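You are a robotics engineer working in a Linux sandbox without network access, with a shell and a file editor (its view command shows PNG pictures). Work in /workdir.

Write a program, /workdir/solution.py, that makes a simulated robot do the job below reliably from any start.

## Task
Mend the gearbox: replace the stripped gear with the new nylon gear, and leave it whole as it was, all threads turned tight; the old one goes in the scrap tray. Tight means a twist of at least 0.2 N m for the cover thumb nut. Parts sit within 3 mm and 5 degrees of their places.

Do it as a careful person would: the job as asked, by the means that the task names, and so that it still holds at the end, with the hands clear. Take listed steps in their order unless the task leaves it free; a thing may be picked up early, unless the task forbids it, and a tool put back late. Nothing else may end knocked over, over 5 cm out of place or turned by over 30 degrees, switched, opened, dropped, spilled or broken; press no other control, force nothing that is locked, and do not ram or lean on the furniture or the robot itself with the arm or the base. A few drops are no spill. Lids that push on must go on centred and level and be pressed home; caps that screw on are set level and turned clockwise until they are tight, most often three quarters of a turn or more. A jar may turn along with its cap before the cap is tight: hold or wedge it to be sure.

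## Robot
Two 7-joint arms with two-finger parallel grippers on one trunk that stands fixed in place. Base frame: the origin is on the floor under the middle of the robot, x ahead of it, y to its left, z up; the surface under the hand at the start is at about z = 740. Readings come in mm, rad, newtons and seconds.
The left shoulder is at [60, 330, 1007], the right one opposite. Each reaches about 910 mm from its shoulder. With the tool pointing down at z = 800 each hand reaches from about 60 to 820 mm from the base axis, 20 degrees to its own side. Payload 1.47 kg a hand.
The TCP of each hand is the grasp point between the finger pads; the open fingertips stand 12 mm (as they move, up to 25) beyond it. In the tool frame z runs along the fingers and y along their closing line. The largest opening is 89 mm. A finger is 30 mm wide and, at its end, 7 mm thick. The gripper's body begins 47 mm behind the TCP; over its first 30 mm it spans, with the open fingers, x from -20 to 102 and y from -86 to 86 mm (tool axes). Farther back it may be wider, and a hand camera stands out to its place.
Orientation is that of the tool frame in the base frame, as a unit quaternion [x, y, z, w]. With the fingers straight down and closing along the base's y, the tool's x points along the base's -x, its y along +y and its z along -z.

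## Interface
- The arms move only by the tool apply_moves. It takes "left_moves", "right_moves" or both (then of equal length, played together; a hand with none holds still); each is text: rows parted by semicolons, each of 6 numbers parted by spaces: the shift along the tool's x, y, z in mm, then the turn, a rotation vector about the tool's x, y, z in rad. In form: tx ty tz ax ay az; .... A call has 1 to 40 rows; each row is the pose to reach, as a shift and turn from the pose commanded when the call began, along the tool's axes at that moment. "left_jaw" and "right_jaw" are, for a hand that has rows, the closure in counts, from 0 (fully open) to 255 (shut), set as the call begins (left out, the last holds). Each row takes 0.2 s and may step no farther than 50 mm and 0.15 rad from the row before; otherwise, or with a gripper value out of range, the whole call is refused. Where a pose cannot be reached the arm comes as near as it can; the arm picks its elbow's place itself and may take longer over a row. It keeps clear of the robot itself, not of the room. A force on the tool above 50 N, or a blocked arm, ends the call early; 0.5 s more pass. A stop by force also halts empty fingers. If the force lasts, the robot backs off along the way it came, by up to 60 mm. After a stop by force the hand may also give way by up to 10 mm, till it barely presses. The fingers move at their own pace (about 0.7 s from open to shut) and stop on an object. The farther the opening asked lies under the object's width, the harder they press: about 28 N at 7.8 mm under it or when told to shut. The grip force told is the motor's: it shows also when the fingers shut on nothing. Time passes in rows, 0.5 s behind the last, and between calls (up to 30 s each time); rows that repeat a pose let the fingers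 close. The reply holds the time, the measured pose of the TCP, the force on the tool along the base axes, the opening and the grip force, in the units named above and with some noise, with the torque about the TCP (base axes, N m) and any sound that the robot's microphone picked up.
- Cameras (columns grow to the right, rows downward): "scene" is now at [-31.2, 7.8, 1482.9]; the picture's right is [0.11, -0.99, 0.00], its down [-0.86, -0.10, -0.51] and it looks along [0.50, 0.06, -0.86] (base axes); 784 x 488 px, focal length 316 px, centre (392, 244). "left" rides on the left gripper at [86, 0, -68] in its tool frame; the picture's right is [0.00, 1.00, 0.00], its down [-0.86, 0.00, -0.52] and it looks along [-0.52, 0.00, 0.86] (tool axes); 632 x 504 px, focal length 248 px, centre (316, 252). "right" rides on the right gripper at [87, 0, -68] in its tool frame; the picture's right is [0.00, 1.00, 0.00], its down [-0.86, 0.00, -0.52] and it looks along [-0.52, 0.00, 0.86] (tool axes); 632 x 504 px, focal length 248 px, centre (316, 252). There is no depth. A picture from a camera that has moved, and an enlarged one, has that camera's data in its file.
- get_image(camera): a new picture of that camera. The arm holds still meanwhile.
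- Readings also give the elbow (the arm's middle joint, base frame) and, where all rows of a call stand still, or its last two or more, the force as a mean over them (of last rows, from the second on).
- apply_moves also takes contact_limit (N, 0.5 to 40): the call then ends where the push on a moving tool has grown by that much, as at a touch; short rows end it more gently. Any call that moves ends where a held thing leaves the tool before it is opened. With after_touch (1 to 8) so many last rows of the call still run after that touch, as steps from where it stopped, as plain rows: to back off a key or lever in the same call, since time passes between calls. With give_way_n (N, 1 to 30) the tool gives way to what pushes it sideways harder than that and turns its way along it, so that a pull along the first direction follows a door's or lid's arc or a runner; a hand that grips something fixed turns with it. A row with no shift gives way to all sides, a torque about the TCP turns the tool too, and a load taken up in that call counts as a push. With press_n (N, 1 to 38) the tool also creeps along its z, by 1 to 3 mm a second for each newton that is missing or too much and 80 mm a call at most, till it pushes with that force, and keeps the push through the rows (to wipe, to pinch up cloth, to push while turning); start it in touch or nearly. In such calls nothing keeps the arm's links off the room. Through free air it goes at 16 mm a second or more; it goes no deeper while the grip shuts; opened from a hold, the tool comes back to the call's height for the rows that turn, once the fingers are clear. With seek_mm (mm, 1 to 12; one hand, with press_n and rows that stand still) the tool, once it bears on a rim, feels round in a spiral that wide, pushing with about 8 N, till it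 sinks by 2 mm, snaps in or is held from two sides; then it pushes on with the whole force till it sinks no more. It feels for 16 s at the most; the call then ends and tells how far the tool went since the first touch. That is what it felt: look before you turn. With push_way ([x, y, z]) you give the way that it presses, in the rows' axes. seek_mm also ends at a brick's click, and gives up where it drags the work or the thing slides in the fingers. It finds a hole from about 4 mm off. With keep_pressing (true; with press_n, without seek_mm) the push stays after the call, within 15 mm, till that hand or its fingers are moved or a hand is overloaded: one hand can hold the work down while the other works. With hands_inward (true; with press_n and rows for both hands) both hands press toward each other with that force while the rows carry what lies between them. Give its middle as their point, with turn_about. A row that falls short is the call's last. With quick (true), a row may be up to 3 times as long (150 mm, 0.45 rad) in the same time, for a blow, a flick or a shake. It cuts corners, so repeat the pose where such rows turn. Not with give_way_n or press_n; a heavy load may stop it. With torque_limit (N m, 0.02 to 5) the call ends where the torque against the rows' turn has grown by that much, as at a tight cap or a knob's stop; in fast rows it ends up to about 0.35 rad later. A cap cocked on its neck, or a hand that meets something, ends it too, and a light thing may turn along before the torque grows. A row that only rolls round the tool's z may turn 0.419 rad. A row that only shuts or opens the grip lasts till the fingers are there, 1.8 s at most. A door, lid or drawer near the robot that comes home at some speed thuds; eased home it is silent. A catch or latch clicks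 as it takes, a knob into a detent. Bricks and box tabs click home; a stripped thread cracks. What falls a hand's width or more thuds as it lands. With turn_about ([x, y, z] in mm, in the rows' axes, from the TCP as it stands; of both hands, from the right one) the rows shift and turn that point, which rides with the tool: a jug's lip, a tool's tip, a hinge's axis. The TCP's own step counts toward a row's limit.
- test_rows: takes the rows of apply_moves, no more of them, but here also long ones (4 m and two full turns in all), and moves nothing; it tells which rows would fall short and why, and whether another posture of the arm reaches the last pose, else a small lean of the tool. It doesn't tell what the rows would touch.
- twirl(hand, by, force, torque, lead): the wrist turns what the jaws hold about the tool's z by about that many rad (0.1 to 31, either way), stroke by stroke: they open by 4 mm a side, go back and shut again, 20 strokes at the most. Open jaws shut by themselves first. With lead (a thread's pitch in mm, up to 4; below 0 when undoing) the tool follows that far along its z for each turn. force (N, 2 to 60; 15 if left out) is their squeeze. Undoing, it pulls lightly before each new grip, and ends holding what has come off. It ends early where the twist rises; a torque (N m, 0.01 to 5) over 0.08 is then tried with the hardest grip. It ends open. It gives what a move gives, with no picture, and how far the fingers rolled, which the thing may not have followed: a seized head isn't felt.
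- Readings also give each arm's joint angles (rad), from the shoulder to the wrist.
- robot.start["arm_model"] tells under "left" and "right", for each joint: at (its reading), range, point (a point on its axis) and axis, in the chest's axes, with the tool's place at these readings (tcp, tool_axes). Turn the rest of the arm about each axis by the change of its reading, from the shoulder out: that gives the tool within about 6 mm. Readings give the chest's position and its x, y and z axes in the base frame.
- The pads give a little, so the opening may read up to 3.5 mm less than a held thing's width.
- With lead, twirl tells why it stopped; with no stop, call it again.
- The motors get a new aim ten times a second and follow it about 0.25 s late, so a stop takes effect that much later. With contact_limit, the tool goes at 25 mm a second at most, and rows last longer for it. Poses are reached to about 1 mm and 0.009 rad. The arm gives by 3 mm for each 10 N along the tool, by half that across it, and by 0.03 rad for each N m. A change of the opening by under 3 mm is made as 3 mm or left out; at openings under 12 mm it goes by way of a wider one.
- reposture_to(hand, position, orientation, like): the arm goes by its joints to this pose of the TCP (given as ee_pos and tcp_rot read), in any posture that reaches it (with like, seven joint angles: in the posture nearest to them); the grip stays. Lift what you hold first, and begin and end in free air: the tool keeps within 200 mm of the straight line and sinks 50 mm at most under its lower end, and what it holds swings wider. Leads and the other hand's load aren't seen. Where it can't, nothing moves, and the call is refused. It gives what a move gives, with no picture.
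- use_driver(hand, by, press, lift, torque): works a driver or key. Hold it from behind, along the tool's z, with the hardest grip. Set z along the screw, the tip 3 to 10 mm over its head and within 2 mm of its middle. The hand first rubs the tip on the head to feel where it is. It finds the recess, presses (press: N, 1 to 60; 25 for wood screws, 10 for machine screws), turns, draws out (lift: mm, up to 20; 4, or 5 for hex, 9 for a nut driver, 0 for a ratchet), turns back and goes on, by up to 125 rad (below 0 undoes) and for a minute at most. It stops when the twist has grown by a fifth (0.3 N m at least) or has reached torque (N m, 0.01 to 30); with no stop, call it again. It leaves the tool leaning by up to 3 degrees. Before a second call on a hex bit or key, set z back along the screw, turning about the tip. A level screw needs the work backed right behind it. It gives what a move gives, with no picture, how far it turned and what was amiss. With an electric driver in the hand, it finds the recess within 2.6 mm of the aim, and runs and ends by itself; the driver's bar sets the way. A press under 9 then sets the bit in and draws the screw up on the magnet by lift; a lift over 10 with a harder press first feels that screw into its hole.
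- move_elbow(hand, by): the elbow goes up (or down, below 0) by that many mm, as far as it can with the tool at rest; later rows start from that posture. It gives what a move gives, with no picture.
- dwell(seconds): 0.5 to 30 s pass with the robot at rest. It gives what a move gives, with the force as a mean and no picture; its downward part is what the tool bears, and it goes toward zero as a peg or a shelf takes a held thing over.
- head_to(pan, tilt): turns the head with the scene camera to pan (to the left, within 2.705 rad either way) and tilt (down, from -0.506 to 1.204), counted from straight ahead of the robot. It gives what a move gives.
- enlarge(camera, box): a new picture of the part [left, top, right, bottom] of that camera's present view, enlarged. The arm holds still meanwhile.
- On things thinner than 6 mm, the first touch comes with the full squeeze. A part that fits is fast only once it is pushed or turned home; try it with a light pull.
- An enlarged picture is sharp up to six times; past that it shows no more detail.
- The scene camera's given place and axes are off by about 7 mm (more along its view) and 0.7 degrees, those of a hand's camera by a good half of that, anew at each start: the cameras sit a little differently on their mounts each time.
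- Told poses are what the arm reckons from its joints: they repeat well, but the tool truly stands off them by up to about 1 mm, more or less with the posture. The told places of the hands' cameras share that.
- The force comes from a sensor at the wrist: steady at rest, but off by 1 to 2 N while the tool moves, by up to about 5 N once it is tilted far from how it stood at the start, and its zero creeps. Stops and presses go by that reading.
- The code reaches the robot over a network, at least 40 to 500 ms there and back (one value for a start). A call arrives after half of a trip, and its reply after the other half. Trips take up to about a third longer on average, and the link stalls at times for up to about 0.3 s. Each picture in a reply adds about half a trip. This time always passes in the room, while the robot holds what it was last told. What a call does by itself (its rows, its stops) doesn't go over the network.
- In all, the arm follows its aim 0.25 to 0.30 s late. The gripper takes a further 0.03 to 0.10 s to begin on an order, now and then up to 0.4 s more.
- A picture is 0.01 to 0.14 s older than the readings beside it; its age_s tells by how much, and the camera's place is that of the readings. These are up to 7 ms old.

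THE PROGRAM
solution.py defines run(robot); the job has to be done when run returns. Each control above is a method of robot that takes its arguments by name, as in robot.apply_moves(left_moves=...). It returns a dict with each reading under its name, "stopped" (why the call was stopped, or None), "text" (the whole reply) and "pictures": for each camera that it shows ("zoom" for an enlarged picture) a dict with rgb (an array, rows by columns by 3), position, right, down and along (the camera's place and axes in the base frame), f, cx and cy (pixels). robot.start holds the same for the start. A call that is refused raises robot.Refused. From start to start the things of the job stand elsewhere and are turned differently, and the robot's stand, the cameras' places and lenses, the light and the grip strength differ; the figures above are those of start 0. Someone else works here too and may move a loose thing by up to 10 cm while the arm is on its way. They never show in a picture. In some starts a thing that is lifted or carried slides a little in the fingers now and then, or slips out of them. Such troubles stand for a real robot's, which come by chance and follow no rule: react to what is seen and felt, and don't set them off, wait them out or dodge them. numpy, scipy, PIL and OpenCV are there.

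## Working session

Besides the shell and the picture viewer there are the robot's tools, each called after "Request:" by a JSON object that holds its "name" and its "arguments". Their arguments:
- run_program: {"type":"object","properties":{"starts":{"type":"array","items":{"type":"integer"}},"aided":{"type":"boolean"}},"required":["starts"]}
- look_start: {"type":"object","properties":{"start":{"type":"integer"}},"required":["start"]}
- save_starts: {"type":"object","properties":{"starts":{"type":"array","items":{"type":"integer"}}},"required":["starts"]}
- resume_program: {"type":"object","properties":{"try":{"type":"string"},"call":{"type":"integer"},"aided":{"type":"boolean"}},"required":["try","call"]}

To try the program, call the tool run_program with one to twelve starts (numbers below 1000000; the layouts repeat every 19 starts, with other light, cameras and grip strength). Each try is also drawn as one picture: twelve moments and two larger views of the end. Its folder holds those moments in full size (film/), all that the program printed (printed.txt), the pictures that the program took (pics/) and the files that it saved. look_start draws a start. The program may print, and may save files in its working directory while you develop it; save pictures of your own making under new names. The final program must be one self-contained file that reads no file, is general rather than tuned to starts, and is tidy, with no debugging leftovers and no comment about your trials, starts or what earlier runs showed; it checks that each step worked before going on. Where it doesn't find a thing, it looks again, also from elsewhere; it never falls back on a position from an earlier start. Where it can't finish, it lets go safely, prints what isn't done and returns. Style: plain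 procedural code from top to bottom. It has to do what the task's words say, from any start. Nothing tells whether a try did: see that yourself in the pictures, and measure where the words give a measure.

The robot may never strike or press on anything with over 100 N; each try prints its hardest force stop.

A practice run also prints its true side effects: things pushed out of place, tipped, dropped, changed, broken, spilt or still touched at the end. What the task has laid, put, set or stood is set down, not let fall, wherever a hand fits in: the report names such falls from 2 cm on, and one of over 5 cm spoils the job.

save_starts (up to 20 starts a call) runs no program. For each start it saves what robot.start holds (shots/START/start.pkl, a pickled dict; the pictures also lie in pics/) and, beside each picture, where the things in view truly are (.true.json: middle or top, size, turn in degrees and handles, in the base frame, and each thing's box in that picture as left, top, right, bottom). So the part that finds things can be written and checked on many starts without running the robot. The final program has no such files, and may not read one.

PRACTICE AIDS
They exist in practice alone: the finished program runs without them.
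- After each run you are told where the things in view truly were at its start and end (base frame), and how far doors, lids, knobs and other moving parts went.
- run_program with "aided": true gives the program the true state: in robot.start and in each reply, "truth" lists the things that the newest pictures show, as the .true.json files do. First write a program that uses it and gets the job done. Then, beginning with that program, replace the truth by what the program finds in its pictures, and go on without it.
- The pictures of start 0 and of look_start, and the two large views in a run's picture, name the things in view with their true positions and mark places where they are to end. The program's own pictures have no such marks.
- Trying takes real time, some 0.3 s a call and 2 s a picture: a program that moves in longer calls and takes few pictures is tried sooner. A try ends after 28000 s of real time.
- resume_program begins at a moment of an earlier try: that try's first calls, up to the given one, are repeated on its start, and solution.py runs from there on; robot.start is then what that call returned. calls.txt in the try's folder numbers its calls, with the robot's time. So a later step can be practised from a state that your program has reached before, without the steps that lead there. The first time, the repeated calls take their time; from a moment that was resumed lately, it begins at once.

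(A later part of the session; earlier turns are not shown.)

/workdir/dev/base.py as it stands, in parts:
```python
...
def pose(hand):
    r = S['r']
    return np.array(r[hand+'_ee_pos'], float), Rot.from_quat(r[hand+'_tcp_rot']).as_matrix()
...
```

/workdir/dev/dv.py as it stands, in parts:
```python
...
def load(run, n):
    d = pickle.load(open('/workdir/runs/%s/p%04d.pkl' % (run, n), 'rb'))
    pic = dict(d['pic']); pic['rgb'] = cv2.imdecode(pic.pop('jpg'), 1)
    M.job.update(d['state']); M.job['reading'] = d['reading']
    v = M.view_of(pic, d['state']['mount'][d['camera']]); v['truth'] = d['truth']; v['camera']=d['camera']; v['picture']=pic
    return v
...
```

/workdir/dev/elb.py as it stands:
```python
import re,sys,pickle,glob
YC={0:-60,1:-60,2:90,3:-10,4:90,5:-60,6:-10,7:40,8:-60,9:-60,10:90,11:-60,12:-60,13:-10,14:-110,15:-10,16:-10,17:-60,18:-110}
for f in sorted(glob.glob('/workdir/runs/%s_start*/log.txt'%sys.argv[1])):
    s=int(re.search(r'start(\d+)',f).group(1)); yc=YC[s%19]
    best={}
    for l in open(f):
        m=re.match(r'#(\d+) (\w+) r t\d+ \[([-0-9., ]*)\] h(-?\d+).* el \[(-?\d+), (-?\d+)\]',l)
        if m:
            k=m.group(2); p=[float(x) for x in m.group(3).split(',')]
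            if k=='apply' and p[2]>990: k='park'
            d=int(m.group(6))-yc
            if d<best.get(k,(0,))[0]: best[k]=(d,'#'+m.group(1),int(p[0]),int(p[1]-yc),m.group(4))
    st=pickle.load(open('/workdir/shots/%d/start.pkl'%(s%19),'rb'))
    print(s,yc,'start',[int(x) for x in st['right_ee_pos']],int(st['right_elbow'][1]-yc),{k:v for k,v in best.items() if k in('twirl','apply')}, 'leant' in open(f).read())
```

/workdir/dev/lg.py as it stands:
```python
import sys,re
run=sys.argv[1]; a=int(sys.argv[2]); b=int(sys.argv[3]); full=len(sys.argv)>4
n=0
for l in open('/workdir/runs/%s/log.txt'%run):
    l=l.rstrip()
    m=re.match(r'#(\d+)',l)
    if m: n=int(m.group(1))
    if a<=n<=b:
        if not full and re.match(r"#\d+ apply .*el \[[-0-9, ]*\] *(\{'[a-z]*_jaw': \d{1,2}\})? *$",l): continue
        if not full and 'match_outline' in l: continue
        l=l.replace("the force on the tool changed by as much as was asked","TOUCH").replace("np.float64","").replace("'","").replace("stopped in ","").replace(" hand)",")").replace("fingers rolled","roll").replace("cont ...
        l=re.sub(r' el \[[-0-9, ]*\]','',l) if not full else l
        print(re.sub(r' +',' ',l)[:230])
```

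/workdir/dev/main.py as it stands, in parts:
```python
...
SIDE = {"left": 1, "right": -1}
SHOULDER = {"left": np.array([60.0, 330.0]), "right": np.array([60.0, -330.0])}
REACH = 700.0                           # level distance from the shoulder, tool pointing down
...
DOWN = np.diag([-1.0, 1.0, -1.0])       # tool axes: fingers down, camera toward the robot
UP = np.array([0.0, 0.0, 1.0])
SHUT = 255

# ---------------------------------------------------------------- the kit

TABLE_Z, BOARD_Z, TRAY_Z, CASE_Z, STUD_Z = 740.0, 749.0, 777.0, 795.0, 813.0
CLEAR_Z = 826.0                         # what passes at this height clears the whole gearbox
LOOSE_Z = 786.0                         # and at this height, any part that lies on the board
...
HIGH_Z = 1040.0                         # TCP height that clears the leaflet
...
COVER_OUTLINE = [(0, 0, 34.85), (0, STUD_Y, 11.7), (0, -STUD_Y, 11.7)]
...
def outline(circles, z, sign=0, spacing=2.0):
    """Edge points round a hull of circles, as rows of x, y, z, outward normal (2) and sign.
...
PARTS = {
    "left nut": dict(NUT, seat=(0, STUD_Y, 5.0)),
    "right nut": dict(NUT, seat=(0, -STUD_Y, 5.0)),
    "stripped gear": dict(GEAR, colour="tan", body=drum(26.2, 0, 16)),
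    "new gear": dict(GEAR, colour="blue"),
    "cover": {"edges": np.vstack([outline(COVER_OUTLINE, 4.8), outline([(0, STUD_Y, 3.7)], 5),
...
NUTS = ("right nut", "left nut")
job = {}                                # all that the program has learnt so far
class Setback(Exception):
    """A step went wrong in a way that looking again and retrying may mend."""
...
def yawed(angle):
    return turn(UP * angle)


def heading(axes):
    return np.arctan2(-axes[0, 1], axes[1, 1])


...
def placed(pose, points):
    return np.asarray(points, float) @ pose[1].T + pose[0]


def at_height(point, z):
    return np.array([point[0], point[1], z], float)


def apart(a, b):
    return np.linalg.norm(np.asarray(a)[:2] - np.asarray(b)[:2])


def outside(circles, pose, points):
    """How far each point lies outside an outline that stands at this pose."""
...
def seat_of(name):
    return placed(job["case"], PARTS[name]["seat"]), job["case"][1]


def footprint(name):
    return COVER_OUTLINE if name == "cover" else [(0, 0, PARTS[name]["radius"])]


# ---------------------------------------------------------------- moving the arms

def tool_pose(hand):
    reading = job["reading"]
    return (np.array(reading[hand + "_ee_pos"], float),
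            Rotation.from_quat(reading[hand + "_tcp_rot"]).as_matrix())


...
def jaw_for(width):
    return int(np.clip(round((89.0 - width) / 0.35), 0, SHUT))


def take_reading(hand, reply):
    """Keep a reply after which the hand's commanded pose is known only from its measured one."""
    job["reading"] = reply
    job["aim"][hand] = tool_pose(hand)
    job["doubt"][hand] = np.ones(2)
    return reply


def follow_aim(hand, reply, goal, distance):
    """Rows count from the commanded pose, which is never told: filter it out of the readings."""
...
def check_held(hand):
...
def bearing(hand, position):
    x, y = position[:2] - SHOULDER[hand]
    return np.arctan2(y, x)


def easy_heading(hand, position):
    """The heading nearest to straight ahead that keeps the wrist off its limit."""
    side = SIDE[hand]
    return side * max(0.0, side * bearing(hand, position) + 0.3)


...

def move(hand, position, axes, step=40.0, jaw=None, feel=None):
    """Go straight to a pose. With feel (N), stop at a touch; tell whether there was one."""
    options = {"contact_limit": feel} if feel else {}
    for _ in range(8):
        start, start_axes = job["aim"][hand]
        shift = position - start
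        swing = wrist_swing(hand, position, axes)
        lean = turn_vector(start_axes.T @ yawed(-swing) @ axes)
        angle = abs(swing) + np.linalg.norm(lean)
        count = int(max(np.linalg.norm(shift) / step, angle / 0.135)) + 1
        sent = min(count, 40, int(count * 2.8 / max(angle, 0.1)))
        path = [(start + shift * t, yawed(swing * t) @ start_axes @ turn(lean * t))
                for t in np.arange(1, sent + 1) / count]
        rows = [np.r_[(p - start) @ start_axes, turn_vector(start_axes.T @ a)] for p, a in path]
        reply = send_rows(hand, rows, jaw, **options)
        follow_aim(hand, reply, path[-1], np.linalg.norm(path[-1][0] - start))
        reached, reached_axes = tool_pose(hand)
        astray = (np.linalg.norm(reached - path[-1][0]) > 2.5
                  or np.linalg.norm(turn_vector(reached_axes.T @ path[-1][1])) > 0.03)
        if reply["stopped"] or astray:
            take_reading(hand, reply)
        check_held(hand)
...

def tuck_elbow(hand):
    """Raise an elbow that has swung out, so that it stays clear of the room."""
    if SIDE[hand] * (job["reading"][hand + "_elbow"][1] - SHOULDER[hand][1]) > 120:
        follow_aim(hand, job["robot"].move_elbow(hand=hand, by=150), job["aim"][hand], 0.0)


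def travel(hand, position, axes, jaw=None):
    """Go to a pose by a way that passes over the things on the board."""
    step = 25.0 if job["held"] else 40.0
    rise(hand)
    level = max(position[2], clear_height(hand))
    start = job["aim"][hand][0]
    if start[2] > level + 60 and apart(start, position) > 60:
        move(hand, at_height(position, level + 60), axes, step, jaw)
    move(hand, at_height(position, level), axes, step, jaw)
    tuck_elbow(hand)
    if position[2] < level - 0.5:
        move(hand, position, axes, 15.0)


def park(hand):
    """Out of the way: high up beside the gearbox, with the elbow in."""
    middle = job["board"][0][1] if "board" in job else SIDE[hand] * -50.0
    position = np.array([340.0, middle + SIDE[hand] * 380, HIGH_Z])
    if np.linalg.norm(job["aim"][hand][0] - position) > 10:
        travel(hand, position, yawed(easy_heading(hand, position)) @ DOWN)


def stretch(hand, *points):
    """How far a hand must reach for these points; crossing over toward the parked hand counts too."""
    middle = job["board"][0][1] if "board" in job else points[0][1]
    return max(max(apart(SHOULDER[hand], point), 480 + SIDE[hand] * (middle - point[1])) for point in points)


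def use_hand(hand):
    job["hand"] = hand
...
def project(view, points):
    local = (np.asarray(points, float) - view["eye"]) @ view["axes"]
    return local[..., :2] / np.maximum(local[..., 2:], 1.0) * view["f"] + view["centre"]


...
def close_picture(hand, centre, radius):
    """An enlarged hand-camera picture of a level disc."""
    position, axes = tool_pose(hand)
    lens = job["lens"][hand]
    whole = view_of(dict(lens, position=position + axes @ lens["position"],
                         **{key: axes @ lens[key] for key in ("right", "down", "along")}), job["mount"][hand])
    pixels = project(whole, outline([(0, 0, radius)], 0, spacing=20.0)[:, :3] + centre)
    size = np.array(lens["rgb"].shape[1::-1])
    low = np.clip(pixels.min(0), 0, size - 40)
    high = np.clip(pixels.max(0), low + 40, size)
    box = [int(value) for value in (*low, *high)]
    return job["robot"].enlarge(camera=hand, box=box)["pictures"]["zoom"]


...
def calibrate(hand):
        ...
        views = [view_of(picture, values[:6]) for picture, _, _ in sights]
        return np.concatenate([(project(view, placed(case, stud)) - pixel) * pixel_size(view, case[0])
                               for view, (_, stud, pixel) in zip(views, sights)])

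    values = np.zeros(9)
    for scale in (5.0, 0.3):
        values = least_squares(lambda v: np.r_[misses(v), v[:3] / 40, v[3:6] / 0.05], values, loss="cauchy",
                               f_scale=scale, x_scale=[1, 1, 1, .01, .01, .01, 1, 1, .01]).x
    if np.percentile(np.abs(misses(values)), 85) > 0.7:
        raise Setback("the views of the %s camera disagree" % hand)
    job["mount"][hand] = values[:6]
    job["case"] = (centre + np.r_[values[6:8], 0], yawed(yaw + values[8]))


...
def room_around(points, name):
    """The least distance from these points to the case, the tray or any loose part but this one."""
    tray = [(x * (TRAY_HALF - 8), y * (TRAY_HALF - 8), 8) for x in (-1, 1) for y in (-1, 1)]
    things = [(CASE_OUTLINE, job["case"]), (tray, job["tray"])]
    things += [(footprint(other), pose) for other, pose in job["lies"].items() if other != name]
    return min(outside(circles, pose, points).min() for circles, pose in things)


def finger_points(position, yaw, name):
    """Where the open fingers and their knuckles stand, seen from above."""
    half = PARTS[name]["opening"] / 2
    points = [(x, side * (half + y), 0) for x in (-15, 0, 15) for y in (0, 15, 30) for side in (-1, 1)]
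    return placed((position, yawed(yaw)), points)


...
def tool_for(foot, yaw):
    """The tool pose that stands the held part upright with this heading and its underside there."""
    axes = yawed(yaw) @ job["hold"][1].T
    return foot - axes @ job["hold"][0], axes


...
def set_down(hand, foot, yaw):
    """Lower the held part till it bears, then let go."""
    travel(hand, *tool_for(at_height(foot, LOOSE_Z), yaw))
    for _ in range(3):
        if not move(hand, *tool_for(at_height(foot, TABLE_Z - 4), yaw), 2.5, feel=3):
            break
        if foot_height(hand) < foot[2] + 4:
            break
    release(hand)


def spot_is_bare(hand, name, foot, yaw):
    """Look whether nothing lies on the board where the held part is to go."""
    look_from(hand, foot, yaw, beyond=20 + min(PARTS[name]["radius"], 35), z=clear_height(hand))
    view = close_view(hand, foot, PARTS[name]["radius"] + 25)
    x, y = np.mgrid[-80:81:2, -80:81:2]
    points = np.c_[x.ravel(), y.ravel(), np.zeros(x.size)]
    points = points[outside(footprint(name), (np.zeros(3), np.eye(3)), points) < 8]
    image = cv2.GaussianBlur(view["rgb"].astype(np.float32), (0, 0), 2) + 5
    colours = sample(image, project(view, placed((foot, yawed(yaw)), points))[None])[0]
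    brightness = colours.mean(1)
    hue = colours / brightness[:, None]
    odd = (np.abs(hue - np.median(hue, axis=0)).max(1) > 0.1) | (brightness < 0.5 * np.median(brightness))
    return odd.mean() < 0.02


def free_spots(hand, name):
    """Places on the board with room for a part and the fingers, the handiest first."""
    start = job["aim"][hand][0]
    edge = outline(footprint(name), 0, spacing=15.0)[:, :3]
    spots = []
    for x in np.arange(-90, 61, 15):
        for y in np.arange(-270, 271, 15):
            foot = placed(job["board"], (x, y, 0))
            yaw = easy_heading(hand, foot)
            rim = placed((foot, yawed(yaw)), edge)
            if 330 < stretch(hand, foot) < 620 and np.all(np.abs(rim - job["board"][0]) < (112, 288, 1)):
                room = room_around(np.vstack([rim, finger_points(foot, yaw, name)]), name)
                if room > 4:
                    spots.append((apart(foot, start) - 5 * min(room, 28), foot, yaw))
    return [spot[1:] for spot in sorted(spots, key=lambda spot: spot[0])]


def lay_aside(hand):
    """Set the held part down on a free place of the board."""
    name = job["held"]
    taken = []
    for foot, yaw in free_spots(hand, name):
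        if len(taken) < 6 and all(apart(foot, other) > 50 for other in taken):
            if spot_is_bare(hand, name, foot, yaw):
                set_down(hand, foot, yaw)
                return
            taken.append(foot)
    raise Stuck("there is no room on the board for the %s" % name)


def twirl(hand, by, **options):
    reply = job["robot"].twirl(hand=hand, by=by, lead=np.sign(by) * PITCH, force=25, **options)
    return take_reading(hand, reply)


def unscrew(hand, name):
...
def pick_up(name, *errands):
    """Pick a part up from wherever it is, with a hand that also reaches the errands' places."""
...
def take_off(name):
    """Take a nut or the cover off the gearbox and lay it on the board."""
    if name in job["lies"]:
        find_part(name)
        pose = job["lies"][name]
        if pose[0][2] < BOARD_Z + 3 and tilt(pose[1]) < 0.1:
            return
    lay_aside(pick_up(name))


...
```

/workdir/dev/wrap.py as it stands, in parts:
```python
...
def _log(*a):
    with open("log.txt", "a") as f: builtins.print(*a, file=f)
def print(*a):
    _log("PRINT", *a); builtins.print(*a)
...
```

```bash
cd /workdir && cp dev/main.py dev/main_v3.py && python3 - <<'E'
s=open('dev/main.py').read()
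def rep(a,b,n=1):
    global s
    assert s.count(a)==n,(a,s.count(a))
    s=s.replace(a,b)
rep('''SHUT = 255
''','''SHUT = 255
PARKING = {"left": (400.0, 380.0), "right": (430.0, -330.0)}    # x, and y from the board's middle
WALL_ROOM = 480.0                       # the right elbow meets the wall if farther from the board's middle
''')
rep('''def move(hand, position, axes, step=40.0, jaw=None, feel=None):
    """Go straight to a pose. With feel (N), stop at a touch; tell whether there was one."""
    options = {"contact_limit": feel} if feel else {}
    for _ in range(8):
        start, start_axes = job["aim"][hand]
''','''def board_middle(hand):
    """The y of the board's middle; till that is known, one that leaves this hand little room."""
    return job["board"][0][1] if "board" in job else -100.0 * SIDE[hand]


def elbow_room(hand):
    limit = WALL_ROOM - board_middle(hand) if hand == "right" else 600.0
    return limit - SIDE[hand] * job["reading"][hand + "_elbow"][1]


def tuck_elbow(hand):
    """Raise an elbow that has swung out toward the end of its room."""
    x, y = job["reading"][hand + "_elbow"][:2] - SHOULDER[hand]
    way = bearing(hand, job["aim"][hand][0])
    if elbow_room(hand) < 150 and SIDE[hand] * (y * np.cos(way) - x * np.sin(way)) > 30:
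        follow_aim(hand, job["robot"].move_elbow(hand=hand, by=150), job["aim"][hand], 0.0)


def move(hand, position, axes, step=40.0, jaw=None, feel=None, far=False):
    """Go straight to a pose. With feel (N), stop at a touch; tell whether there was one.

    A far move goes in legs so short that the elbow stays within its room.
    """
    options = {"contact_limit": feel} if feel else {}
    strays = 0
    while strays < 5:
        if far:
            tuck_elbow(hand)
        start, start_axes = job["aim"][hand]
''')
rep('''        sent = min(count, 40, int(count * 2.8 / max(angle, 0.1)))
''','''        sent = min(count, 40, int(count * 2.8 / max(angle, 0.1)))
        if far:
            sent = min(sent, max(1, int(elbow_room(hand) / 25)))
''')
rep('''            take_reading(hand, reply)
        check_held(hand)
        if reply["stopped"] and feel:''','''            take_reading(hand, reply)
            strays += 1
        check_held(hand)
        if reply["stopped"] and feel:''')
rep('''def tuck_elbow(hand):
    """Raise an elbow that has swung out, so that it stays clear of the room."""
    if SIDE[hand] * (job["reading"][hand + "_elbow"][1] - SHOULDER[hand][1]) > 120:
        follow_aim(hand, job["robot"].move_elbow(hand=hand, by=150), job["aim"][hand], 0.0)


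''','')
rep('''        move(hand, at_height(position, level + 60), axes, step, jaw)
    move(hand, at_height(position, level), axes, step, jaw)
''','''        move(hand, at_height(position, level + 60), axes, step, jaw, far=True)
    move(hand, at_height(position, level), axes, step, jaw, far=True)
''')
rep('''    middle = job["board"][0][1] if "board" in job else SIDE[hand] * -50.0
    position = np.array([340.0, middle + SIDE[hand] * 380, HIGH_Z])
''','''    position = np.array([PARKING[hand][0], board_middle(hand) + PARKING[hand][1], HIGH_Z])
''')
rep('''def stretch(hand, *points):
    """How far a hand must reach for these points; crossing over toward the parked hand counts too."""
    middle = job["board"][0][1] if "board" in job else points[0][1]
    return max(max(apart(SHOULDER[hand], point), 480 + SIDE[hand] * (middle - point[1])) for point in points)
''','''def stretch(hand, *points):
    """How far a hand must reach for these points; being cramped or crossing over counts like reaching far."""
    middle = job["board"][0][1] if "board" in job else points[0][1]
    distances = [apart(SHOULDER[hand], point) for point in points]
    crossing = max(SIDE[hand] * (middle - point[1]) for point in points)
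    return max(max(distances), min(950 - min(distances), REACH - 25), 480 + 1.4 * crossing)
''')
rep('''    """An enlarged hand-camera picture of a level disc."""
    position, axes = tool_pose(hand)
''','''    """An enlarged hand-camera picture of a level disc, taken once the arm has settled."""
    job["reading"] = job["robot"].dwell(seconds=0.5)
    position, axes = tool_pose(hand)
''')
rep("85) > 0.7:","85) > 1.2:")
rep('''    travel(hand, *tool_for(at_height(foot, LOOSE_Z), yaw))
''','''    travel(hand, *tool_for(at_height(foot, min(foot[2] + LOOSE_Z - BOARD_Z, CLEAR_Z)), yaw))
''')
rep('''def footprint(name):
    return COVER_OUTLINE if name == "cover" else [(0, 0, PARTS[name]["radius"])]
''','''def footprint(name):
    return COVER_OUTLINE if name == "cover" else [(0, 0, PARTS[name]["radius"])]


def ground_under(name, margin, spacing):
    """A grid of points on a part's footprint and a margin round it."""
    x, y = np.mgrid[-80:81:spacing, -80:81:spacing]
    points = np.c_[x.ravel(), y.ravel(), np.zeros(x.size)]
    return points[outside(footprint(name), (np.zeros(3), np.eye(3)), points) < margin]
''')
rep('''    x, y = np.mgrid[-80:81:2, -80:81:2]
    points = np.c_[x.ravel(), y.ravel(), np.zeros(x.size)]
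    points = points[outside(footprint(name), (np.zeros(3), np.eye(3)), points) < 8]
    image =''','''    points = placed((foot, yawed(yaw)), ground_under(name, 8, 2))
    image =''')
rep("project(view, placed((foot, yawed(yaw)), points))[None])[0]","project(view, points)[None])[0]")
a=s.index('def free_spots'); b=s.index('def twirl(')
s=s[:a]+'''def free_spots(hand, name):
    """Places on the board with room for a part and the fingers, the handiest first."""
    start = job["aim"][hand][0]
    ground = np.vstack([outline(footprint(name), 0, spacing=15.0)[:, :3], ground_under(name, 0, 16)])
    spots = []
    for x in np.arange(-90, 61, 15):
        for y in np.arange(-270, 271, 15):
            foot = placed(job["board"], (x, y, 0))
            reach = stretch(hand, foot)
            for swing in (0, np.pi / 2) if name == "cover" else (0,):
                yaw = easy_heading(hand, foot) + SIDE[hand] * swing
                points = placed((foot, yawed(yaw)), ground)
                if reach < REACH - 30 and np.all(np.abs(points - job["board"][0]) < (112, 288, 1)):
                    room = room_around(np.vstack([points, finger_points(foot, yaw, name)]), name)
                    cost = apart(foot, start) - 5 * min(room, 28) + 3 * max(reach - 610, 0) + 40 * swing
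                    if room > 4:
                        spots.append((cost, foot, yaw))
    return [spot[1:] for spot in sorted(spots, key=lambda spot: spot[0])]


def lay_aside(hand):
    """Set the held part down on a free place of the board, or failing that where it came from."""
    name = job["held"]
    taken = []
    for foot, yaw in free_spots(hand, name):
        if len(taken) < 8 and all(apart(foot, other) > 45 for other in taken):
            if spot_is_bare(hand, name, foot, yaw):
                set_down(hand, foot, yaw)
                return
            taken.append(foot)
    set_down(hand, job["lies"][name][0], heading(job["lies"][name][1]))
    raise Setback("there is no room on the board for the %s" % name)


'''+s[b:]
open('dev/main.py','w').write(s)
E
cat > dev/t5.py <<'E'
import sys,json; sys.path.insert(0,'/workdir/dev')
from main import *
import time
rng=np.random.default_rng(0)
for sidx in range(19):
    T={t['name']:np.array(t.get('centre',[0,0,0])) for t in json.load(open('/workdir/shots/%d/pics/000_scene.true.json'%sidx))['things']}
    c=T['gear cover']; out=[]
    for rep in range(2):
        job.clear()
        job.update(board=(at_height(c,BOARD_Z),np.eye(3)),lies={},case=(at_height(c,CASE_Z),np.eye(3)),tray=(at_height(c+[40,220,0],BOARD_Z),np.eye(3)),aim={})
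        g=T.get('new nylon gear',c+[-90,-100,0]) if rep==0 else c+[rng.uniform(-100,50),rng.choice([-1,1])*rng.uniform(100,200),0]
        job['lies']['new gear']=(at_height(g,BOARD_Z),np.eye(3))
        hand=min(SIDE,key=lambda h:stretch(h,c)); t=time.time()
        for name in (*NUTS,'cover'):
            p=seat_of(name)[0]
            if stretch(hand,p)>min(REACH-20,min(stretch(o,p) for o in SIDE)+30): hand=min(SIDE,key=lambda o:stretch(o,p))
            job['aim'][hand]=(p,DOWN)
            sp=free_spots(hand,name)
            if sp: job['lies'][name]=(sp[0][0],yawed(sp[0][1]))
            out.append('%s%d%s'%(hand[0],len(sp),(sp[0][0]-c)[:2].astype(int).tolist() if sp else ''))
        out.append('|')
    print(sidx,c[:2],*out,'%.1f'%(time.time()-t))
E
python3 dev/t5.py
```

```text
0 [415. -60.] r127[-90, -60] l55[-60, 150] l17[15, 120] | r149[-90, -45] l72[-75, 105] l21[-75, 210] | 0.3
1 [465. -60.] r103[-75, -105] l67[-75, 105] r8[60, -135] | r129[-90, -60] l66[-75, 105] r73[60, -150] | 0.3
2 [465.  90.] l92[-90, -60] l71[-75, 105] l20[-75, 210] | l92[-90, -60] l71[-75, 105] l19[-75, 210] | 0.3
3 [465. -10.] r141[-75, -105] l75[-75, 105] l13[-75, 210] | r156[-75, -105] l55[-75, 105] l9[15, 120] | 0.3
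4 [515.  90.] l87[-90, -60] l66[-75, 105] l10[-75, 210] | l92[-90, -60] l71[-75, 105] l22[-75, 210] | 0.3
5 [565. -60.] r113[-90, -45] r101[-90, 60] r55[60, -150] | r129[-90, -60] r113[-90, 60] r75[60, -150] | 0.2
6 [415. -10.] r105[-90, -60] l66[-75, 105] l9[15, 120] | r109[-90, -45] l64[-75, 105] l11[15, 120] | 0.3
7 [515.  40.] l76[-90, -15] l62[-75, 105] l10[-75, 210] | l58[-90, -60] l37[-90, 30] l15[-45, -120] | 0.3
8 [515. -60.] r135[-75, -105] r109[45, -150] r52[-30, -180] | r128[-90, -60] r114[-90, 60] r77[60, -150] | 0.4
9 [465. -60.] r122[-90, -60] l67[-75, 105] r63[60, -150] | r113[-75, -105] l67[-75, 105] r18[60, -135] | 0.4
10 [515.  90.] l84[-90, -60] l67[-75, 105] l20[-75, 210] | l84[-90, -60] l63[-75, 105] l18[-75, 210] | 0.3
11 [415. -60.] r145[-90, -45] l74[-75, 105] l22[-75, 210] | r151[-90, -45] l76[-75, 105] l21[-75, 210] | 0.4
12 [415. -60.] r140[-90, -45] l73[-75, 105] l13[-75, 210] | r151[-90, -45] l76[-75, 105] l21[-75, 210] | 0.3
13 [465. -10.] r118[-90, -60] l69[-75, 105] l14[-75, 210] | r119[-75, -105] l69[-75, 105] l6[-75, 210] | 0.3
14 [ 465. -110.] r120[-75, -105] r94[-90, 60] r38[-45, -195] | r104[-90, -60] r85[-90, 60] r44[60, -150] | 0.2
15 [515. -10.] r112[-90, -60] l65[-75, 105] l6[-75, 210] | r129[-75, -105] l69[-75, 105] l6[-75, 210] | 0.2
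16 [515. -10.] r133[0, -150] l62[-75, 105] l7[-75, 210] | r115[-90, -60] l65[-75, 105] l6[-75, 210] | 0.3
17 [415. -60.] r114[-90, -45] l70[-75, 105] l11[-75, 210] | r106[-90, -30] l63[-75, 105] l8[-75, 210] | 0.3
18 [ 465. -110.] r97[-75, -105] r71[-90, 60] r23[60, -135] | r116[-75, -105] r90[-90, 60] r33[-60, -210] | 0.3
```

```bash
cd /workdir && ls runs/016_start4 | grep -v pkl; python3 dev/lg.py 016_start4 99 125 | cut -c1-170
```

```text
calls.txt
film
film.png
log.txt
pics
printed.txt
solution.py
#99 apply l t543 [583.6, 312.8, 879.9] h14 F [-0.2, -0.7, 0.4] w 0.0 g 21.8 row 10 (left): the held thing left the tool
PRINT Trying again: the stripped gear slipped out of the fingers
== recover
== scrap_old_gear
== find_part stripped gear
#101 enlarge left
 TRUE stripped gear [564.0, 292.0, 767.0] yaw -72.0 tilt 0 [753.0, 781.0]
#103 enlarge left
 fit -> (([563.4 291.6 752.9] yaw -0.0 tilt 0.0), 0.66)
 fit -> (([563.4 292.6 753. ] yaw 0.0 tilt 2.2), 0.70)
 fit -> (([567.1 289.2 771.8] yaw -2.5 tilt 155.9), 0.43)
 fit -> (([557.7 291.1 774.5] yaw 4.4 tilt 149.8), 0.47)
 fit -> (([557.8 291. 774. ] yaw 99.8 tilt 149.5), 0.46)
 fit -> (([564.5 287.4 774.2] yaw -126.9 tilt 155.9), 0.44)
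 fit -> (([563.4 292.6 753. ] yaw 2.2 tilt 2.2), 0.71)
 fit -> (([563.5 292.6 753. ] yaw 0.9 tilt 2.2), 0.71)
 fit -> (([563.4 292.6 753. ] yaw -1.1 tilt 2.2), 0.71)
 measure left stripped gear -> ([563.4 292.6 753. ] yaw 2.2 tilt 2.2)
== plan_grip left stripped gear
#104 apply l t556 [563.2, 291.9, 850.7] h103 F [-0.1, -0.3, 0.1] w 38.4 g 0.0 {left_jaw: 146}
== grasp left stripped gear
#105 apply l t557 [563.4, 290.8, 850.8] h103 F [-0.2, -0.5, 0.4] w 38.4 g 0.0 {left_jaw: 146}
#107 apply l t560 [563.7, 290.1, 797.2] h103 F [-0.1, -0.4, 0.4] w 38.4 g 0.0 {cl: 5}
#108 apply l t563 [563.8, 290.1, 797.4] h103 F [-0.3, -0.4, 0.5] w 23.9 g 27.6 {left_jaw: 255}
#109 apply l t566 [563.7, 290.7, 829.4] h103 F [-0.1, -0.3, -1.0] w 23.9 g 27.4 {cl: 7}
#112 get_image left
 TRUE stripped gear [585.0, 315.0, 850.0] yaw -160.0 tilt 2 [835.0, 865.0]
 tray_in -> ([553.8 308.8 749. ] yaw 89.9 tilt 0.0)
#115 apply l t579 [553.0, 308.3, 797.5] h14 F [-0.3, -0.4, -0.7] w 23.9 g 28.5 {cl: 3} row 15 (left): TOUCH
#116 apply l t581 [553.3, 308.5, 798.0] h14 F [-0.1, -0.5, 0.1] w 37.2 g 0.1 {left_jaw: 149}
#119 get_image left
 TRUE stripped gear [555.0, 309.0, 767.0] yaw -160.0 tilt 0 [753.0, 781.0]
 tray_in -> ([553.3 309.1 749. ] yaw 89.9 tilt 0.0)
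== fit_part new gear
== locate_case left
#121 enlarge left
 fit -> (([514.6 90.2 795. ] yaw -0.1 tilt 0.0), 1.00)
== find_part new gear
#123 enlarge left
#125 enlarge left
 fit -> (([566.8 -59.3 748.5] yaw -0.0 tilt 0.0), 1.00)
 measure left new gear -> ([566.8 -59.3 748.5] yaw -0.0 tilt 0.0)
== plan_grip left new gear
```

```bash
cd /workdir && python3 - <<'E'
s=open('dev/main.py').read()
def rep(a,b,n=1):
    global s
    assert s.count(a)==n,(a,s.count(a))
    s=s.replace(a,b)
rep('''    """Places on the board with room for a part and the fingers, the handiest first."""
    start = job["aim"][hand][0]
''','''    """Places on the board with room for a part and the fingers, as (cost, foot, heading), the handiest first."""
    start = job["lies"].get(name, seat_of(name))[0]
''')
rep("if reach < REACH - 30 and","if reach < REACH - 20 and")
rep("    return [spot[1:] for spot in sorted(spots, key=lambda spot: spot[0])]","    return sorted(spots, key=lambda spot: spot[0])")
rep("    for foot, yaw in free_spots(hand, name):","    for _, foot, yaw in free_spots(hand, name):")
rep('''    lay_aside(pick_up(name))
''','''    spots = sorted((spot for hand in SIDE for spot in free_spots(hand, name)), key=lambda spot: spot[0])
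    lay_aside(pick_up(name, *[foot for _, foot, _ in spots[:1]]))
''')
open('dev/main.py','w').write(s)
E
cat > dev/inject.py <<'E'


# ---- practice only: the program lets go of its load on purpose, to practise the recovery
_rng = np.random.default_rng()
_plan = {"at": None, "count": {}}
DROP_CHANCE = 0.6
_lift0 = lift
def lift(hand, name):
    step = _plan["count"]; key = (name, "back" if _plan.get("late") else "off")
    _plan["at"] = None
    if _rng.random() < DROP_CHANCE and step.get(key, 0) < 2 and not _plan.get("rest"):
        _plan["at"] = job["reading"]["time"] + _rng.uniform(1.5, 8); step[key] = step.get(key, 0) + 1
    _lift0(hand, name)
_fetch0 = fetch
def fetch(name):
    _plan["late"] = True
    return _fetch0(name)
_send0 = send_rows
def send_rows(hand, rows, jaw=None, **options):
    at = _plan["at"]
    if at and job["held"] and hand == job["hand"] and "press_n" not in options:
        each = 0.2
        k = int((at - job["reading"]["time"]) / each)
        if k < len(rows):
            _plan["at"] = None
            k = max(k, 0)
            rows = np.array(rows)
            more = np.zeros((3, 6))
            if k:
                r = _send0(hand, rows[:k], jaw, **options)
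                if r["stopped"]: return r
            if not options:
                d = (rows[k] - (rows[k - 1] if k else 0)) * [1, 1, 0, 0, 0, 0]
                more = np.array([d * 0.7, d * 1.4, d * 2])
            r = _send0(hand, more, jaw_for(job["held width"] + 5))
            at_pos = r[hand + "_ee_pos"]
            _send0(hand, np.zeros((5, 6)), None)
            r = dict(_send0(hand, np.zeros((4, 6)), SHUT))
            tr = job["robot"].get_image(camera=hand).get("truth") or []
            word = {"cover": "gear cover", "new gear": "new nylon", "stripped gear": "stripped"}.get(job["held"], "nut")
            c = job["case"][0] * [1, 1, 0]
            _log("DROP", job["held"], "from", np.round(np.array(at_pos) - c).astype(int), "->",
                 [((np.array(t["centre"]) - c).round().astype(int).tolist(), t["tilt"]) for t in tr if t["name"].startswith(word) or (word == "nut" and "nut" in t["name"])])
            r["stopped"] = "the held thing left the tool"
            return r
    return _send0(hand, rows, jaw, **options)
E
cat dev/main.py dev/wrap.py dev/inject.py > solution.py; python3 -c "import solution"; rm -rf __pycache__
```

```text
(no output)
```

Request:
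{"name": "run_program", "arguments": {"starts": [7,6,11,10,13,3,15,16], "aided": true}}

```text
start 7: the program ran to its end; ended at 572 s after 169 calls; force stops 0; side effects: none; picture: runs/018_start7/film.png
truly, at the start (base frame, mm): new nylon gear middle [432.0, -92.0, 763.0], turned -9.0 degrees; gear cover middle [515.0, 40.0, 806.0], turned -90.0 degrees; cover thumb nut middle [515.0, 98.0, 807.0], turned -90.0 degrees; cover thumb nut middle [515.0, -18.0, 807.0], turned -90.0 degrees; mend scrap top [555.0, 260.0, 753.0], turned -90.0 degrees; scrap tray middle [555.0, 260.0, 763.0], turned -90.0 degrees; motor gear case middle [541.0, 40.0, 781.0], turned -90.0 degrees; repair kit board middle [515.0, 40.0, 744.0], turned -90.0 degrees
truly, at the end (base frame, mm): new nylon gear middle [432.0, -92.0, 763.0], turned -9.0 degrees; gear cover middle [515.0, 40.0, 806.0], turned -90.0 degrees; cover thumb nut middle [515.0, 98.0, 813.0], turned 86.0 degrees; cover thumb nut middle [546.0, -101.0, 756.0], turned -81.0 degrees; mend scrap top [555.0, 260.0, 753.0], turned -90.0 degrees; scrap tray middle [555.0, 260.0, 763.0], turned -90.0 degrees; motor gear case middle [541.0, 40.0, 781.0], turned -90.0 degrees
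Trying again: the right nut slipped out of the fingers
Trying again: the left nut slipped out of the fingers
Stopped, as the left nut is not to be found. Not done: take the left nut off; take the cover off; put the stripped gear in the scrap tray; put the new gear in; put the cover on; screw the right nut tight; screw the left nut tight.

start 6: the program ran to its end; ended at 540 s after 143 calls; force stops 0; side effects: none; picture: runs/018_start6/film.png
truly, at the start (base frame, mm): new nylon gear middle [401.0, -188.0, 763.0], turned 137.0 degrees; gear cover middle [415.0, -10.0, 806.0], turned -90.0 degrees; cover thumb nut middle [415.0, 48.0, 807.0], turned -90.0 degrees; cover thumb nut middle [415.0, -68.0, 807.0], turned -90.0 degrees; mend scrap top [455.0, 210.0, 753.0], turned -90.0 degrees; scrap tray middle [455.0, 210.0, 763.0], turned -90.0 degrees; motor gear case middle [441.0, -10.0, 781.0], turned -90.0 degrees; repair kit board middle [415.0, -10.0, 744.0], turned -90.0 degrees; gearbox leaflet middle [686.0, -7.0, 873.0], turned -92.0 degrees
truly, at the end (base frame, mm): new nylon gear middle [401.0, -188.0, 763.0], turned 137.0 degrees; gear cover middle [474.0, -145.0, 760.0], turned -90.0 degrees; cover thumb nut middle [338.0, 95.0, 756.0], turned 89.0 degrees; cover thumb nut middle [338.0, -100.0, 756.0], turned 89.0 degrees; stripped gear middle [458.0, 78.0, 767.0], turned 83.0 degrees; mend scrap top [455.0, 211.0, 753.0], turned -90.0 degrees; scrap tray middle [455.0, 211.0, 763.0], turned -90.0 degrees; motor gear case middle [441.0, -9.0, 781.0], turned -90.0 degrees; repair kit board middle [415.0, -10.0, 744.0], turned -90.0 degrees
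Trying again: the stripped gear slipped out of the fingers
Stopped, as the stripped gear has toppled. Not done: put the stripped gear in the scrap tray; put the new gear in; put the cover on; screw the right nut tight; screw the left nut tight.

start 11: the program ran to its end; ended at 662 s after 226 calls; force stops 0; side effects: none; picture: runs/018_start11/film.png
truly, at the start (base frame, mm): new nylon gear middle [283.0, -210.0, 761.0], turned 102.0 degrees; gear cover middle [415.0, -60.0, 806.0], turned -90.0 degrees; cover thumb nut middle [415.0, -2.0, 807.0], turned -90.0 degrees; cover thumb nut middle [415.0, -118.0, 807.0], turned -90.0 degrees; mend scrap top [455.0, 160.0, 753.0], turned -90.0 degrees; scrap tray middle [455.0, 160.0, 763.0], turned -90.0 degrees; gearbox leaflet middle [688.0, -136.0, 873.0], turned -99.0 degrees; motor gear case middle [441.0, -60.0, 781.0], turned -90.0 degrees; repair kit board middle [415.0, -60.0, 744.0], turned -90.0 degrees
truly, at the end (base frame, mm): new nylon gear middle [282.0, -210.0, 761.0], turned 102.0 degrees; gear cover middle [320.0, -126.0, 760.0], turned -74.0 degrees; cover thumb nut middle [369.0, 30.0, 756.0], turned -135.0 degrees; cover thumb nut middle [386.0, -154.0, 756.0], turned 48.0 degrees; stripped gear middle [415.0, -59.0, 791.0], turned -90.0 degrees; mend scrap top [455.0, 160.0, 753.0], turned -90.0 degrees; scrap tray middle [455.0, 160.0, 763.0], turned -90.0 degrees; gearbox leaflet middle [688.0, -136.0, 873.0], turned -99.0 degrees; motor gear case middle [441.0, -59.0, 781.0], turned -90.0 degrees; repair kit board middle [415.0, -60.0, 744.0], turned -90.0 degrees
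Trying again: the right nut slipped out of the fingers
Trying again: the left nut slipped out of the fingers
Trying again: the cover slipped out of the fingers
Stopped, as the cover is not to be found. Not done: take the cover off; put the stripped gear in the scrap tray; put the new gear in; put the cover on; screw the right nut tight; screw the left nut tight.

start 10: the program ran to its end; ended at 409 s after 174 calls; force stops 0; side effects: none; picture: runs/018_start10/film.png
truly, at the start (base frame, mm): new nylon gear middle [411.0, -84.0, 763.0], turned -162.0 degrees; gear cover middle [515.0, 90.0, 806.0], turned -90.0 degrees; cover thumb nut middle [515.0, 148.0, 807.0], turned -90.0 degrees; cover thumb nut middle [515.0, 32.0, 807.0], turned -90.0 degrees; mend scrap top [555.0, 310.0, 753.0], turned -90.0 degrees; scrap tray middle [555.0, 310.0, 763.0], turned -90.0 degrees; motor gear case middle [541.0, 90.0, 781.0], turned -90.0 degrees; repair kit board middle [515.0, 90.0, 744.0], turned -90.0 degrees
truly, at the end (base frame, mm): new nylon gear middle [411.0, -84.0, 763.0], turned -162.0 degrees; gear cover middle [515.0, 90.0, 806.0], turned -90.0 degrees; cover thumb nut middle [515.0, 148.0, 807.0], turned -90.0 degrees; cover thumb nut middle [515.0, 32.0, 813.0], turned -48.0 degrees; mend scrap top [555.0, 310.0, 753.0], turned -90.0 degrees; scrap tray middle [555.0, 310.0, 763.0], turned -90.0 degrees; motor gear case middle [541.0, 90.0, 781.0], turned -90.0 degrees
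Trying again: the right nut slipped out of the fingers
Stopped, as the right nut is not to be found. Not done: take the right nut off; take the left nut off; take the cover off; put the stripped gear in the scrap tray; put the new gear in; put the cover on; screw the right nut tight; screw the left nut tight.

start 13: the program ran to its end; ended at 802 s after 340 calls; force stops 0; side effects: none; picture: runs/018_start13/film.png
truly, at the start (base frame, mm): new nylon gear middle [379.0, -175.0, 763.0], turned 142.0 degrees; gear cover middle [465.0, -10.0, 806.0], turned -90.0 degrees; cover thumb nut middle [465.0, 48.0, 807.0], turned -90.0 degrees; cover thumb nut middle [465.0, -68.0, 807.0], turned -90.0 degrees; mend scrap top [505.0, 210.0, 753.0], turned -90.0 degrees; scrap tray middle [505.0, 210.0, 763.0], turned -90.0 degrees; motor gear case middle [491.0, -10.0, 781.0], turned -90.0 degrees; repair kit board middle [465.0, -10.0, 744.0], turned -90.0 degrees; gearbox leaflet middle [737.0, -91.0, 873.0], turned -91.0 degrees
truly, at the end (base frame, mm): new nylon gear middle [465.0, -10.0, 791.0], turned 142.0 degrees; gear cover middle [503.0, -122.0, 786.0], turned -98.0 degrees; cover thumb nut middle [390.0, 98.0, 756.0], turned 89.0 degrees; cover thumb nut middle [374.0, -67.0, 756.0], turned 89.0 degrees; stripped gear middle [504.0, 210.0, 767.0], turned -88.0 degrees; mend scrap top [505.0, 210.0, 753.0], turned -90.0 degrees; scrap tray middle [505.0, 210.0, 763.0], turned -90.0 degrees; motor gear case middle [491.0, -10.0, 781.0], turned -90.0 degrees; repair kit board middle [465.0, -10.0, 744.0], turned -90.0 degrees
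Trying again: the stripped gear slipped out of the fingers
Trying again: the stripped gear slipped out of the fingers
Trying again: the cover slipped out of the fingers
Stopped, as the cover is not to be found. Not done: put the cover on; screw the right nut tight; screw the left nut tight.

start 3: the program ran to its end; ended at 596 s after 172 calls; force stops 0; side effects: none; picture: runs/018_start3/film.png
truly, at the start (base frame, mm): new nylon gear middle [349.0, -223.0, 763.0], turned 136.0 degrees; gear cover middle [465.0, -10.0, 806.0], turned -90.0 degrees; cover thumb nut middle [465.0, 48.0, 807.0], turned -90.0 degrees; cover thumb nut middle [465.0, -68.0, 807.0], turned -90.0 degrees; mend scrap top [505.0, 210.0, 753.0], turned -90.0 degrees; scrap tray middle [505.0, 210.0, 763.0], turned -90.0 degrees; motor gear case middle [491.0, -10.0, 781.0], turned -90.0 degrees; repair kit board middle [465.0, -10.0, 744.0], turned -90.0 degrees; gearbox leaflet middle [758.0, 21.0, 873.0], turned -76.0 degrees
truly, at the end (base frame, mm): new nylon gear middle [349.0, -223.0, 763.0], turned 136.0 degrees; gear cover middle [544.0, -133.0, 760.0], turned -90.0 degrees; cover thumb nut middle [440.0, 78.0, 756.0], turned -153.0 degrees; cover thumb nut middle [392.0, -113.0, 756.0], turned -91.0 degrees; stripped gear middle [504.0, 136.0, 778.0], turned -88.0 degrees; mend scrap top [505.0, 211.0, 753.0], turned -90.0 degrees; scrap tray middle [505.0, 211.0, 763.0], turned -90.0 degrees; motor gear case middle [490.0, -10.0, 781.0], turned -90.0 degrees; repair kit board middle [465.0, -10.0, 744.0], turned -90.0 degrees
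Trying again: the left nut slipped out of the fingers
Trying again: the cover slipped out of the fingers
Trying again: the stripped gear slipped out of the fingers
Stopped, as the stripped gear has toppled. Not done: put the stripped gear in the scrap tray; put the new gear in; put the cover on; screw the right nut tight; screw the left nut tight.

start 15: the program ran to its end; ended at 637 s after 205 calls; force stops 0; side effects: none; picture: runs/018_start15/film.png
truly, at the start (base frame, mm): new nylon gear middle [505.0, -177.0, 763.0], turned 16.0 degrees; gear cover middle [515.0, -10.0, 806.0], turned -90.0 degrees; cover thumb nut middle [515.0, 48.0, 807.0], turned -90.0 degrees; cover thumb nut middle [515.0, -68.0, 807.0], turned -90.0 degrees; mend scrap top [555.0, 210.0, 753.0], turned -90.0 degrees; motor gear case middle [541.0, -10.0, 781.0], turned -90.0 degrees; repair kit board middle [515.0, -10.0, 744.0], turned -90.0 degrees; scrap tray middle [555.0, 210.0, 763.0], turned -90.0 degrees
truly, at the end (base frame, mm): new nylon gear middle [505.0, -177.0, 763.0], turned 16.0 degrees; gear cover middle [454.0, 31.0, 786.0], turned -96.0 degrees; cover thumb nut middle [489.0, 83.0, 756.0], turned 151.0 degrees; cover thumb nut middle [457.0, -69.0, 756.0], turned -90.0 degrees; stripped gear middle [515.0, -10.0, 791.0], turned -90.0 degrees; mend scrap top [555.0, 210.0, 753.0], turned -90.0 degrees; scrap tray middle [555.0, 210.0, 763.0], turned -90.0 degrees; motor gear case middle [541.0, -10.0, 781.0], turned -90.0 degrees; repair kit board middle [515.0, -10.0, 744.0], turned -90.0 degrees
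Trying again: the right nut slipped out of the fingers
Trying again: the left nut slipped out of the fingers
Trying again: the cover slipped out of the fingers
Stopped, as the cover is not to be found. Not done: take the cover off; put the stripped gear in the scrap tray; put the new gear in; put the cover on; screw the right nut tight; screw the left nut tight.

start 16: the program ran to its end; ended at 644 s after 206 calls; force stops 0; side effects: none; picture: runs/018_start16/film.png
truly, at the start (base frame, mm): new nylon gear middle [420.0, -69.0, 763.0], turned 29.0 degrees; gear cover middle [515.0, -10.0, 806.0], turned -90.0 degrees; cover thumb nut middle [515.0, 48.0, 807.0], turned -90.0 degrees; cover thumb nut middle [515.0, -68.0, 807.0], turned -90.0 degrees; mend scrap top [555.0, 210.0, 753.0], turned -90.0 degrees; motor gear case middle [541.0, -10.0, 781.0], turned -90.0 degrees; scrap tray middle [555.0, 210.0, 763.0], turned -90.0 degrees; repair kit board middle [515.0, -10.0, 744.0], turned -90.0 degrees; gearbox leaflet middle [792.0, -69.0, 873.0], turned -88.0 degrees
truly, at the end (base frame, mm): new nylon gear middle [420.0, -69.0, 763.0], turned 29.0 degrees; gear cover middle [458.0, -180.0, 760.0], turned -90.0 degrees; cover thumb nut middle [441.0, 92.0, 756.0], turned 89.0 degrees; cover thumb nut middle [541.0, -151.0, 756.0], turned -83.0 degrees; stripped gear middle [554.0, 209.0, 767.0], turned -87.0 degrees; mend scrap top [555.0, 210.0, 753.0], turned -90.0 degrees; scrap tray middle [555.0, 210.0, 763.0], turned -90.0 degrees; motor gear case middle [541.0, -10.0, 781.0], turned -90.0 degrees
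Trying again: the right nut slipped out of the fingers
Trying again: the cover slipped out of the fingers
Trying again: the stripped gear is not in the tray
Stopped, as the stripped gear is not to be found. Not done: put the stripped gear in the scrap tray; put the new gear in; put the cover on; screw the right nut tight; screw the left nut tight.
```

```bash
cd /workdir && grep -H "^DROP" runs/018_*/log.txt | sed 's/runs.018_//;s/.log.txt//' | cut -c1-200; python3 dev/elb.py 018; python3 dev/lg.py 018_start16 165 206 | cut -c1-150 | head -70
```

```text
start10:DROP right nut from [-19 -59 853] -> [([-1, 57, 807], 0), ([-1, -59, 813], 0)]
start11:DROP right nut from [-23 -73 854] -> [([0, 58, 807], 0), ([-29, -94, 756], 180)]
start11:DROP left nut from [-26  77 854] -> [([-46, 90, 756], 180), ([-29, -94, 756], 180)]
start11:DROP cover from [-65 -61 860] -> [([-95, -67, 760], 180)]
start13:DROP stripped gear from [  0   0 845] -> [([0, 0, 791], 0)]
start13:DROP stripped gear from [ 39 220 870] -> [([38, 220, 767], 0)]
start13:DROP cover from [ 20 -70 859] -> [([38, -112, 786], 27)]
start15:DROP right nut from [-90 -59 852] -> [([-1, 58, 807], 0), ([-59, -59, 756], 0)]
start15:DROP left nut from [-22  87 854] -> [([-26, 93, 756], 180), ([-58, -59, 756], 0)]
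start15:DROP cover from [-75  62 859] -> [([-61, 41, 786], 73)]
start16:DROP right nut from [  21 -170  854] -> [([0, 59, 807], 0), ([27, -140, 756], 0)]
start16:DROP cover from [ -58 -168  858] -> [([-56, -169, 760], 0)]
start3:DROP left nut from [-22  90 853] -> [([-25, 88, 756], 0), ([-73, -103, 756], 0)]
start3:DROP cover from [ 104 -163  859] -> [([79, -122, 760], 0)]
start3:DROP stripped gear from [ 50 200 877] -> [([39, 146, 778], 45)]
start6:DROP stripped gear from [ 54 183 876] -> [([44, 86, 767], 140)]
start7:DROP right nut from [  41 -168  853] -> [([-2, 58, 807], 0), ([29, -141, 756], 0)]
start7:DROP left nut from [-35  68 854] -> [([0, 59, 813], 0), ([31, -140, 756], 0)]
10 90 start [446, -121, 1050] -424 {'apply': (-401, '#151', 484, -242, '-2'), 'twirl': (-378, '#70', 514, -58, '40')} False
11 -60 start [513, -337, 1002] -446 {'apply': (-447, '#41', 445, -198, '-16')} False
13 -10 start [418, -197, 1058] -444 {'apply': (-348, '#199', 378, -164, '-0')} False
15 -10 start [436, -153, 1012] -393 {'apply': (-318, '#176', 554, -128, '-0'), 'twirl': (-313, '#62', 515, -58, '41')} False
16 -10 start [444, -126, 1030] -327 {'apply': (-338, '#183', 555, -134, '-0'), 'twirl': (-312, '#62', 514, -58, '40')} False
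3 -10 start [415, -203, 1044] -452 {'apply': (-347, '#64', 464, -59, '50'), 'twirl': (-343, '#63', 464, -59, '50')} False
6 -10 start [435, -157, 1037] -400 {'apply': (-315, '#19', 352, 0, '-180')} False
7 40 start [431, -168, 1070] -463 {'apply': (-352, '#73', 546, -136, '7'), 'twirl': (-349, '#70', 515, -59, '40')} False
#166 get_image left
#168 dwell r t587 [430.1, -343.9, 1039.9] h-19 F [-0.3, -0.2, 0.2] w 65.2 g 0.0 {seconds: 0.5}
#169 enlarge left
#171 dwell r t591 [430.1, -344.0, 1039.9] h-19 F [-0.3, 0.0, 0.4] w 65.2 g 0.0 {seconds: 0.5}
#172 enlarge left
 fit -> (([516.1 -15.6 759.8] yaw -0.0 tilt 0.0), 0.27)
 fit -> (([514.2 -17.6 765.8] yaw 1.4 tilt 17.9), 0.35)
 fit -> (([514.3 -10.6 790.6] yaw -0.3 tilt 147.0), 0.35)
 fit -> (([513.3 -15.1 787.1] yaw -2.7 tilt 168.2), 0.37)
 fit -> (([515. -16. 788.6] yaw 118.9 tilt 176.9), 0.36)
 fit -> (([514. -14.9 785.4] yaw -128.3 tilt 169.8), 0.36)
 fit -> (([514.8 -17.4 764.2] yaw -15.3 tilt 17.4), 0.32)
 fit -> (([520.1 -9.7 766.6] yaw 11.9 tilt 48.3), 0.24)
 fit -> (([514.4 -10.6 790.4] yaw -128.3 tilt 146.8), 0.35)
 measure left stripped gear -> None
#176 get_image right
#180 get_image left
#184 move_ r t612 [555.4, -145.2, 900.5] h-0 F [-0.5, -0.5, -0.3] w 88.8 g 0.1 {by: 150}
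#185 get_image right
#191 dwell r t622 [430.2, -343.8, 1039.6] h-20 F [0.0, 0.0, 0.1] w 88.8 g 0.1 {seconds: 0.5}
#192 enlarge left
#194 dwell r t626 [430.2, -343.8, 1039.6] h-20 F [-0.1, 0.0, 0.2] w 88.8 g 0.0 {seconds: 0.5}
#195 enlarge left
 fit -> (([516.3 -14.5 759.6] yaw -0.0 tilt 0.0), 0.26)
 fit -> (([516.7 -16.4 761.8] yaw -0.1 tilt 11.9), 0.34)
 fit -> (([513.8 -12.4 788.9] yaw -0.4 tilt 170.9), 0.32)
 fit -> (([511.6 -14.6 784.9] yaw 1.3 tilt 160.9), 0.33)
 fit -> (([513.1 -24.8 781. ] yaw 113.7 tilt 132.8), 0.38)
 fit -> (([513.1 -24.7 780.8] yaw -140.8 tilt 133.0), 0.37)
 fit -> (([516.5 -16.8 762.8] yaw -13.3 tilt 13.0), 0.37)
 fit -> (([517.4 -13.6 758.9] yaw 0.6 tilt 9.7), 0.27)
 fit -> (([514. -12.5 788.7] yaw -118.3 tilt 171.3), 0.31)
 measure left stripped gear -> None
#197 get_image left
#199 dwell r t634 [430.2, -343.7, 1039.6] h-20 F [-0.4, -0.1, -0.1] w 88.8 g 0.3 {seconds: 0.5}
#200 enlarge left
#202 dwell r t638 [430.2, -343.7, 1039.6] h-20 F [-0.2, 0.0, 0.3] w 88.8 g 0.0 {seconds: 0.5}
#203 enlarge left
 fit -> (([516.5 -15.2 758.7] yaw -0.0 tilt 0.0), 0.23)
 fit -> (([516.4 -17.1 761.7] yaw 0.4 tilt 15.3), 0.36)
 fit -> (([515.1 -7.9 787.7] yaw -0.1 tilt 157.6), 0.34)
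 fit -> (([515. -8. 788.1] yaw -23.9 tilt 157.7), 0.33)
 fit -> (([515.1 -7.8 787.6] yaw 104.9 tilt 157.5), 0.34)
 fit -> (([514.4 -27.5 776.8] yaw -126.1 tilt 114.5), 0.35)
 fit -> (([516.1 -17.1 761.3] yaw -15.0 tilt 14.9), 0.34)
 fit -> (([516.9 -5.3 774.7] yaw 57.5 tilt 76.1), 0.24)
 fit -> (([517. -5.3 774.5] yaw -71.0 tilt 76.4), 0.25)
 measure left stripped gear -> None
#205 get_image left
PRINT Stopped, as the stripped gear is not to be found. Not done: put the stripped gear in the scrap tray; put the new gear in; put the cover on; scre
== recover
```

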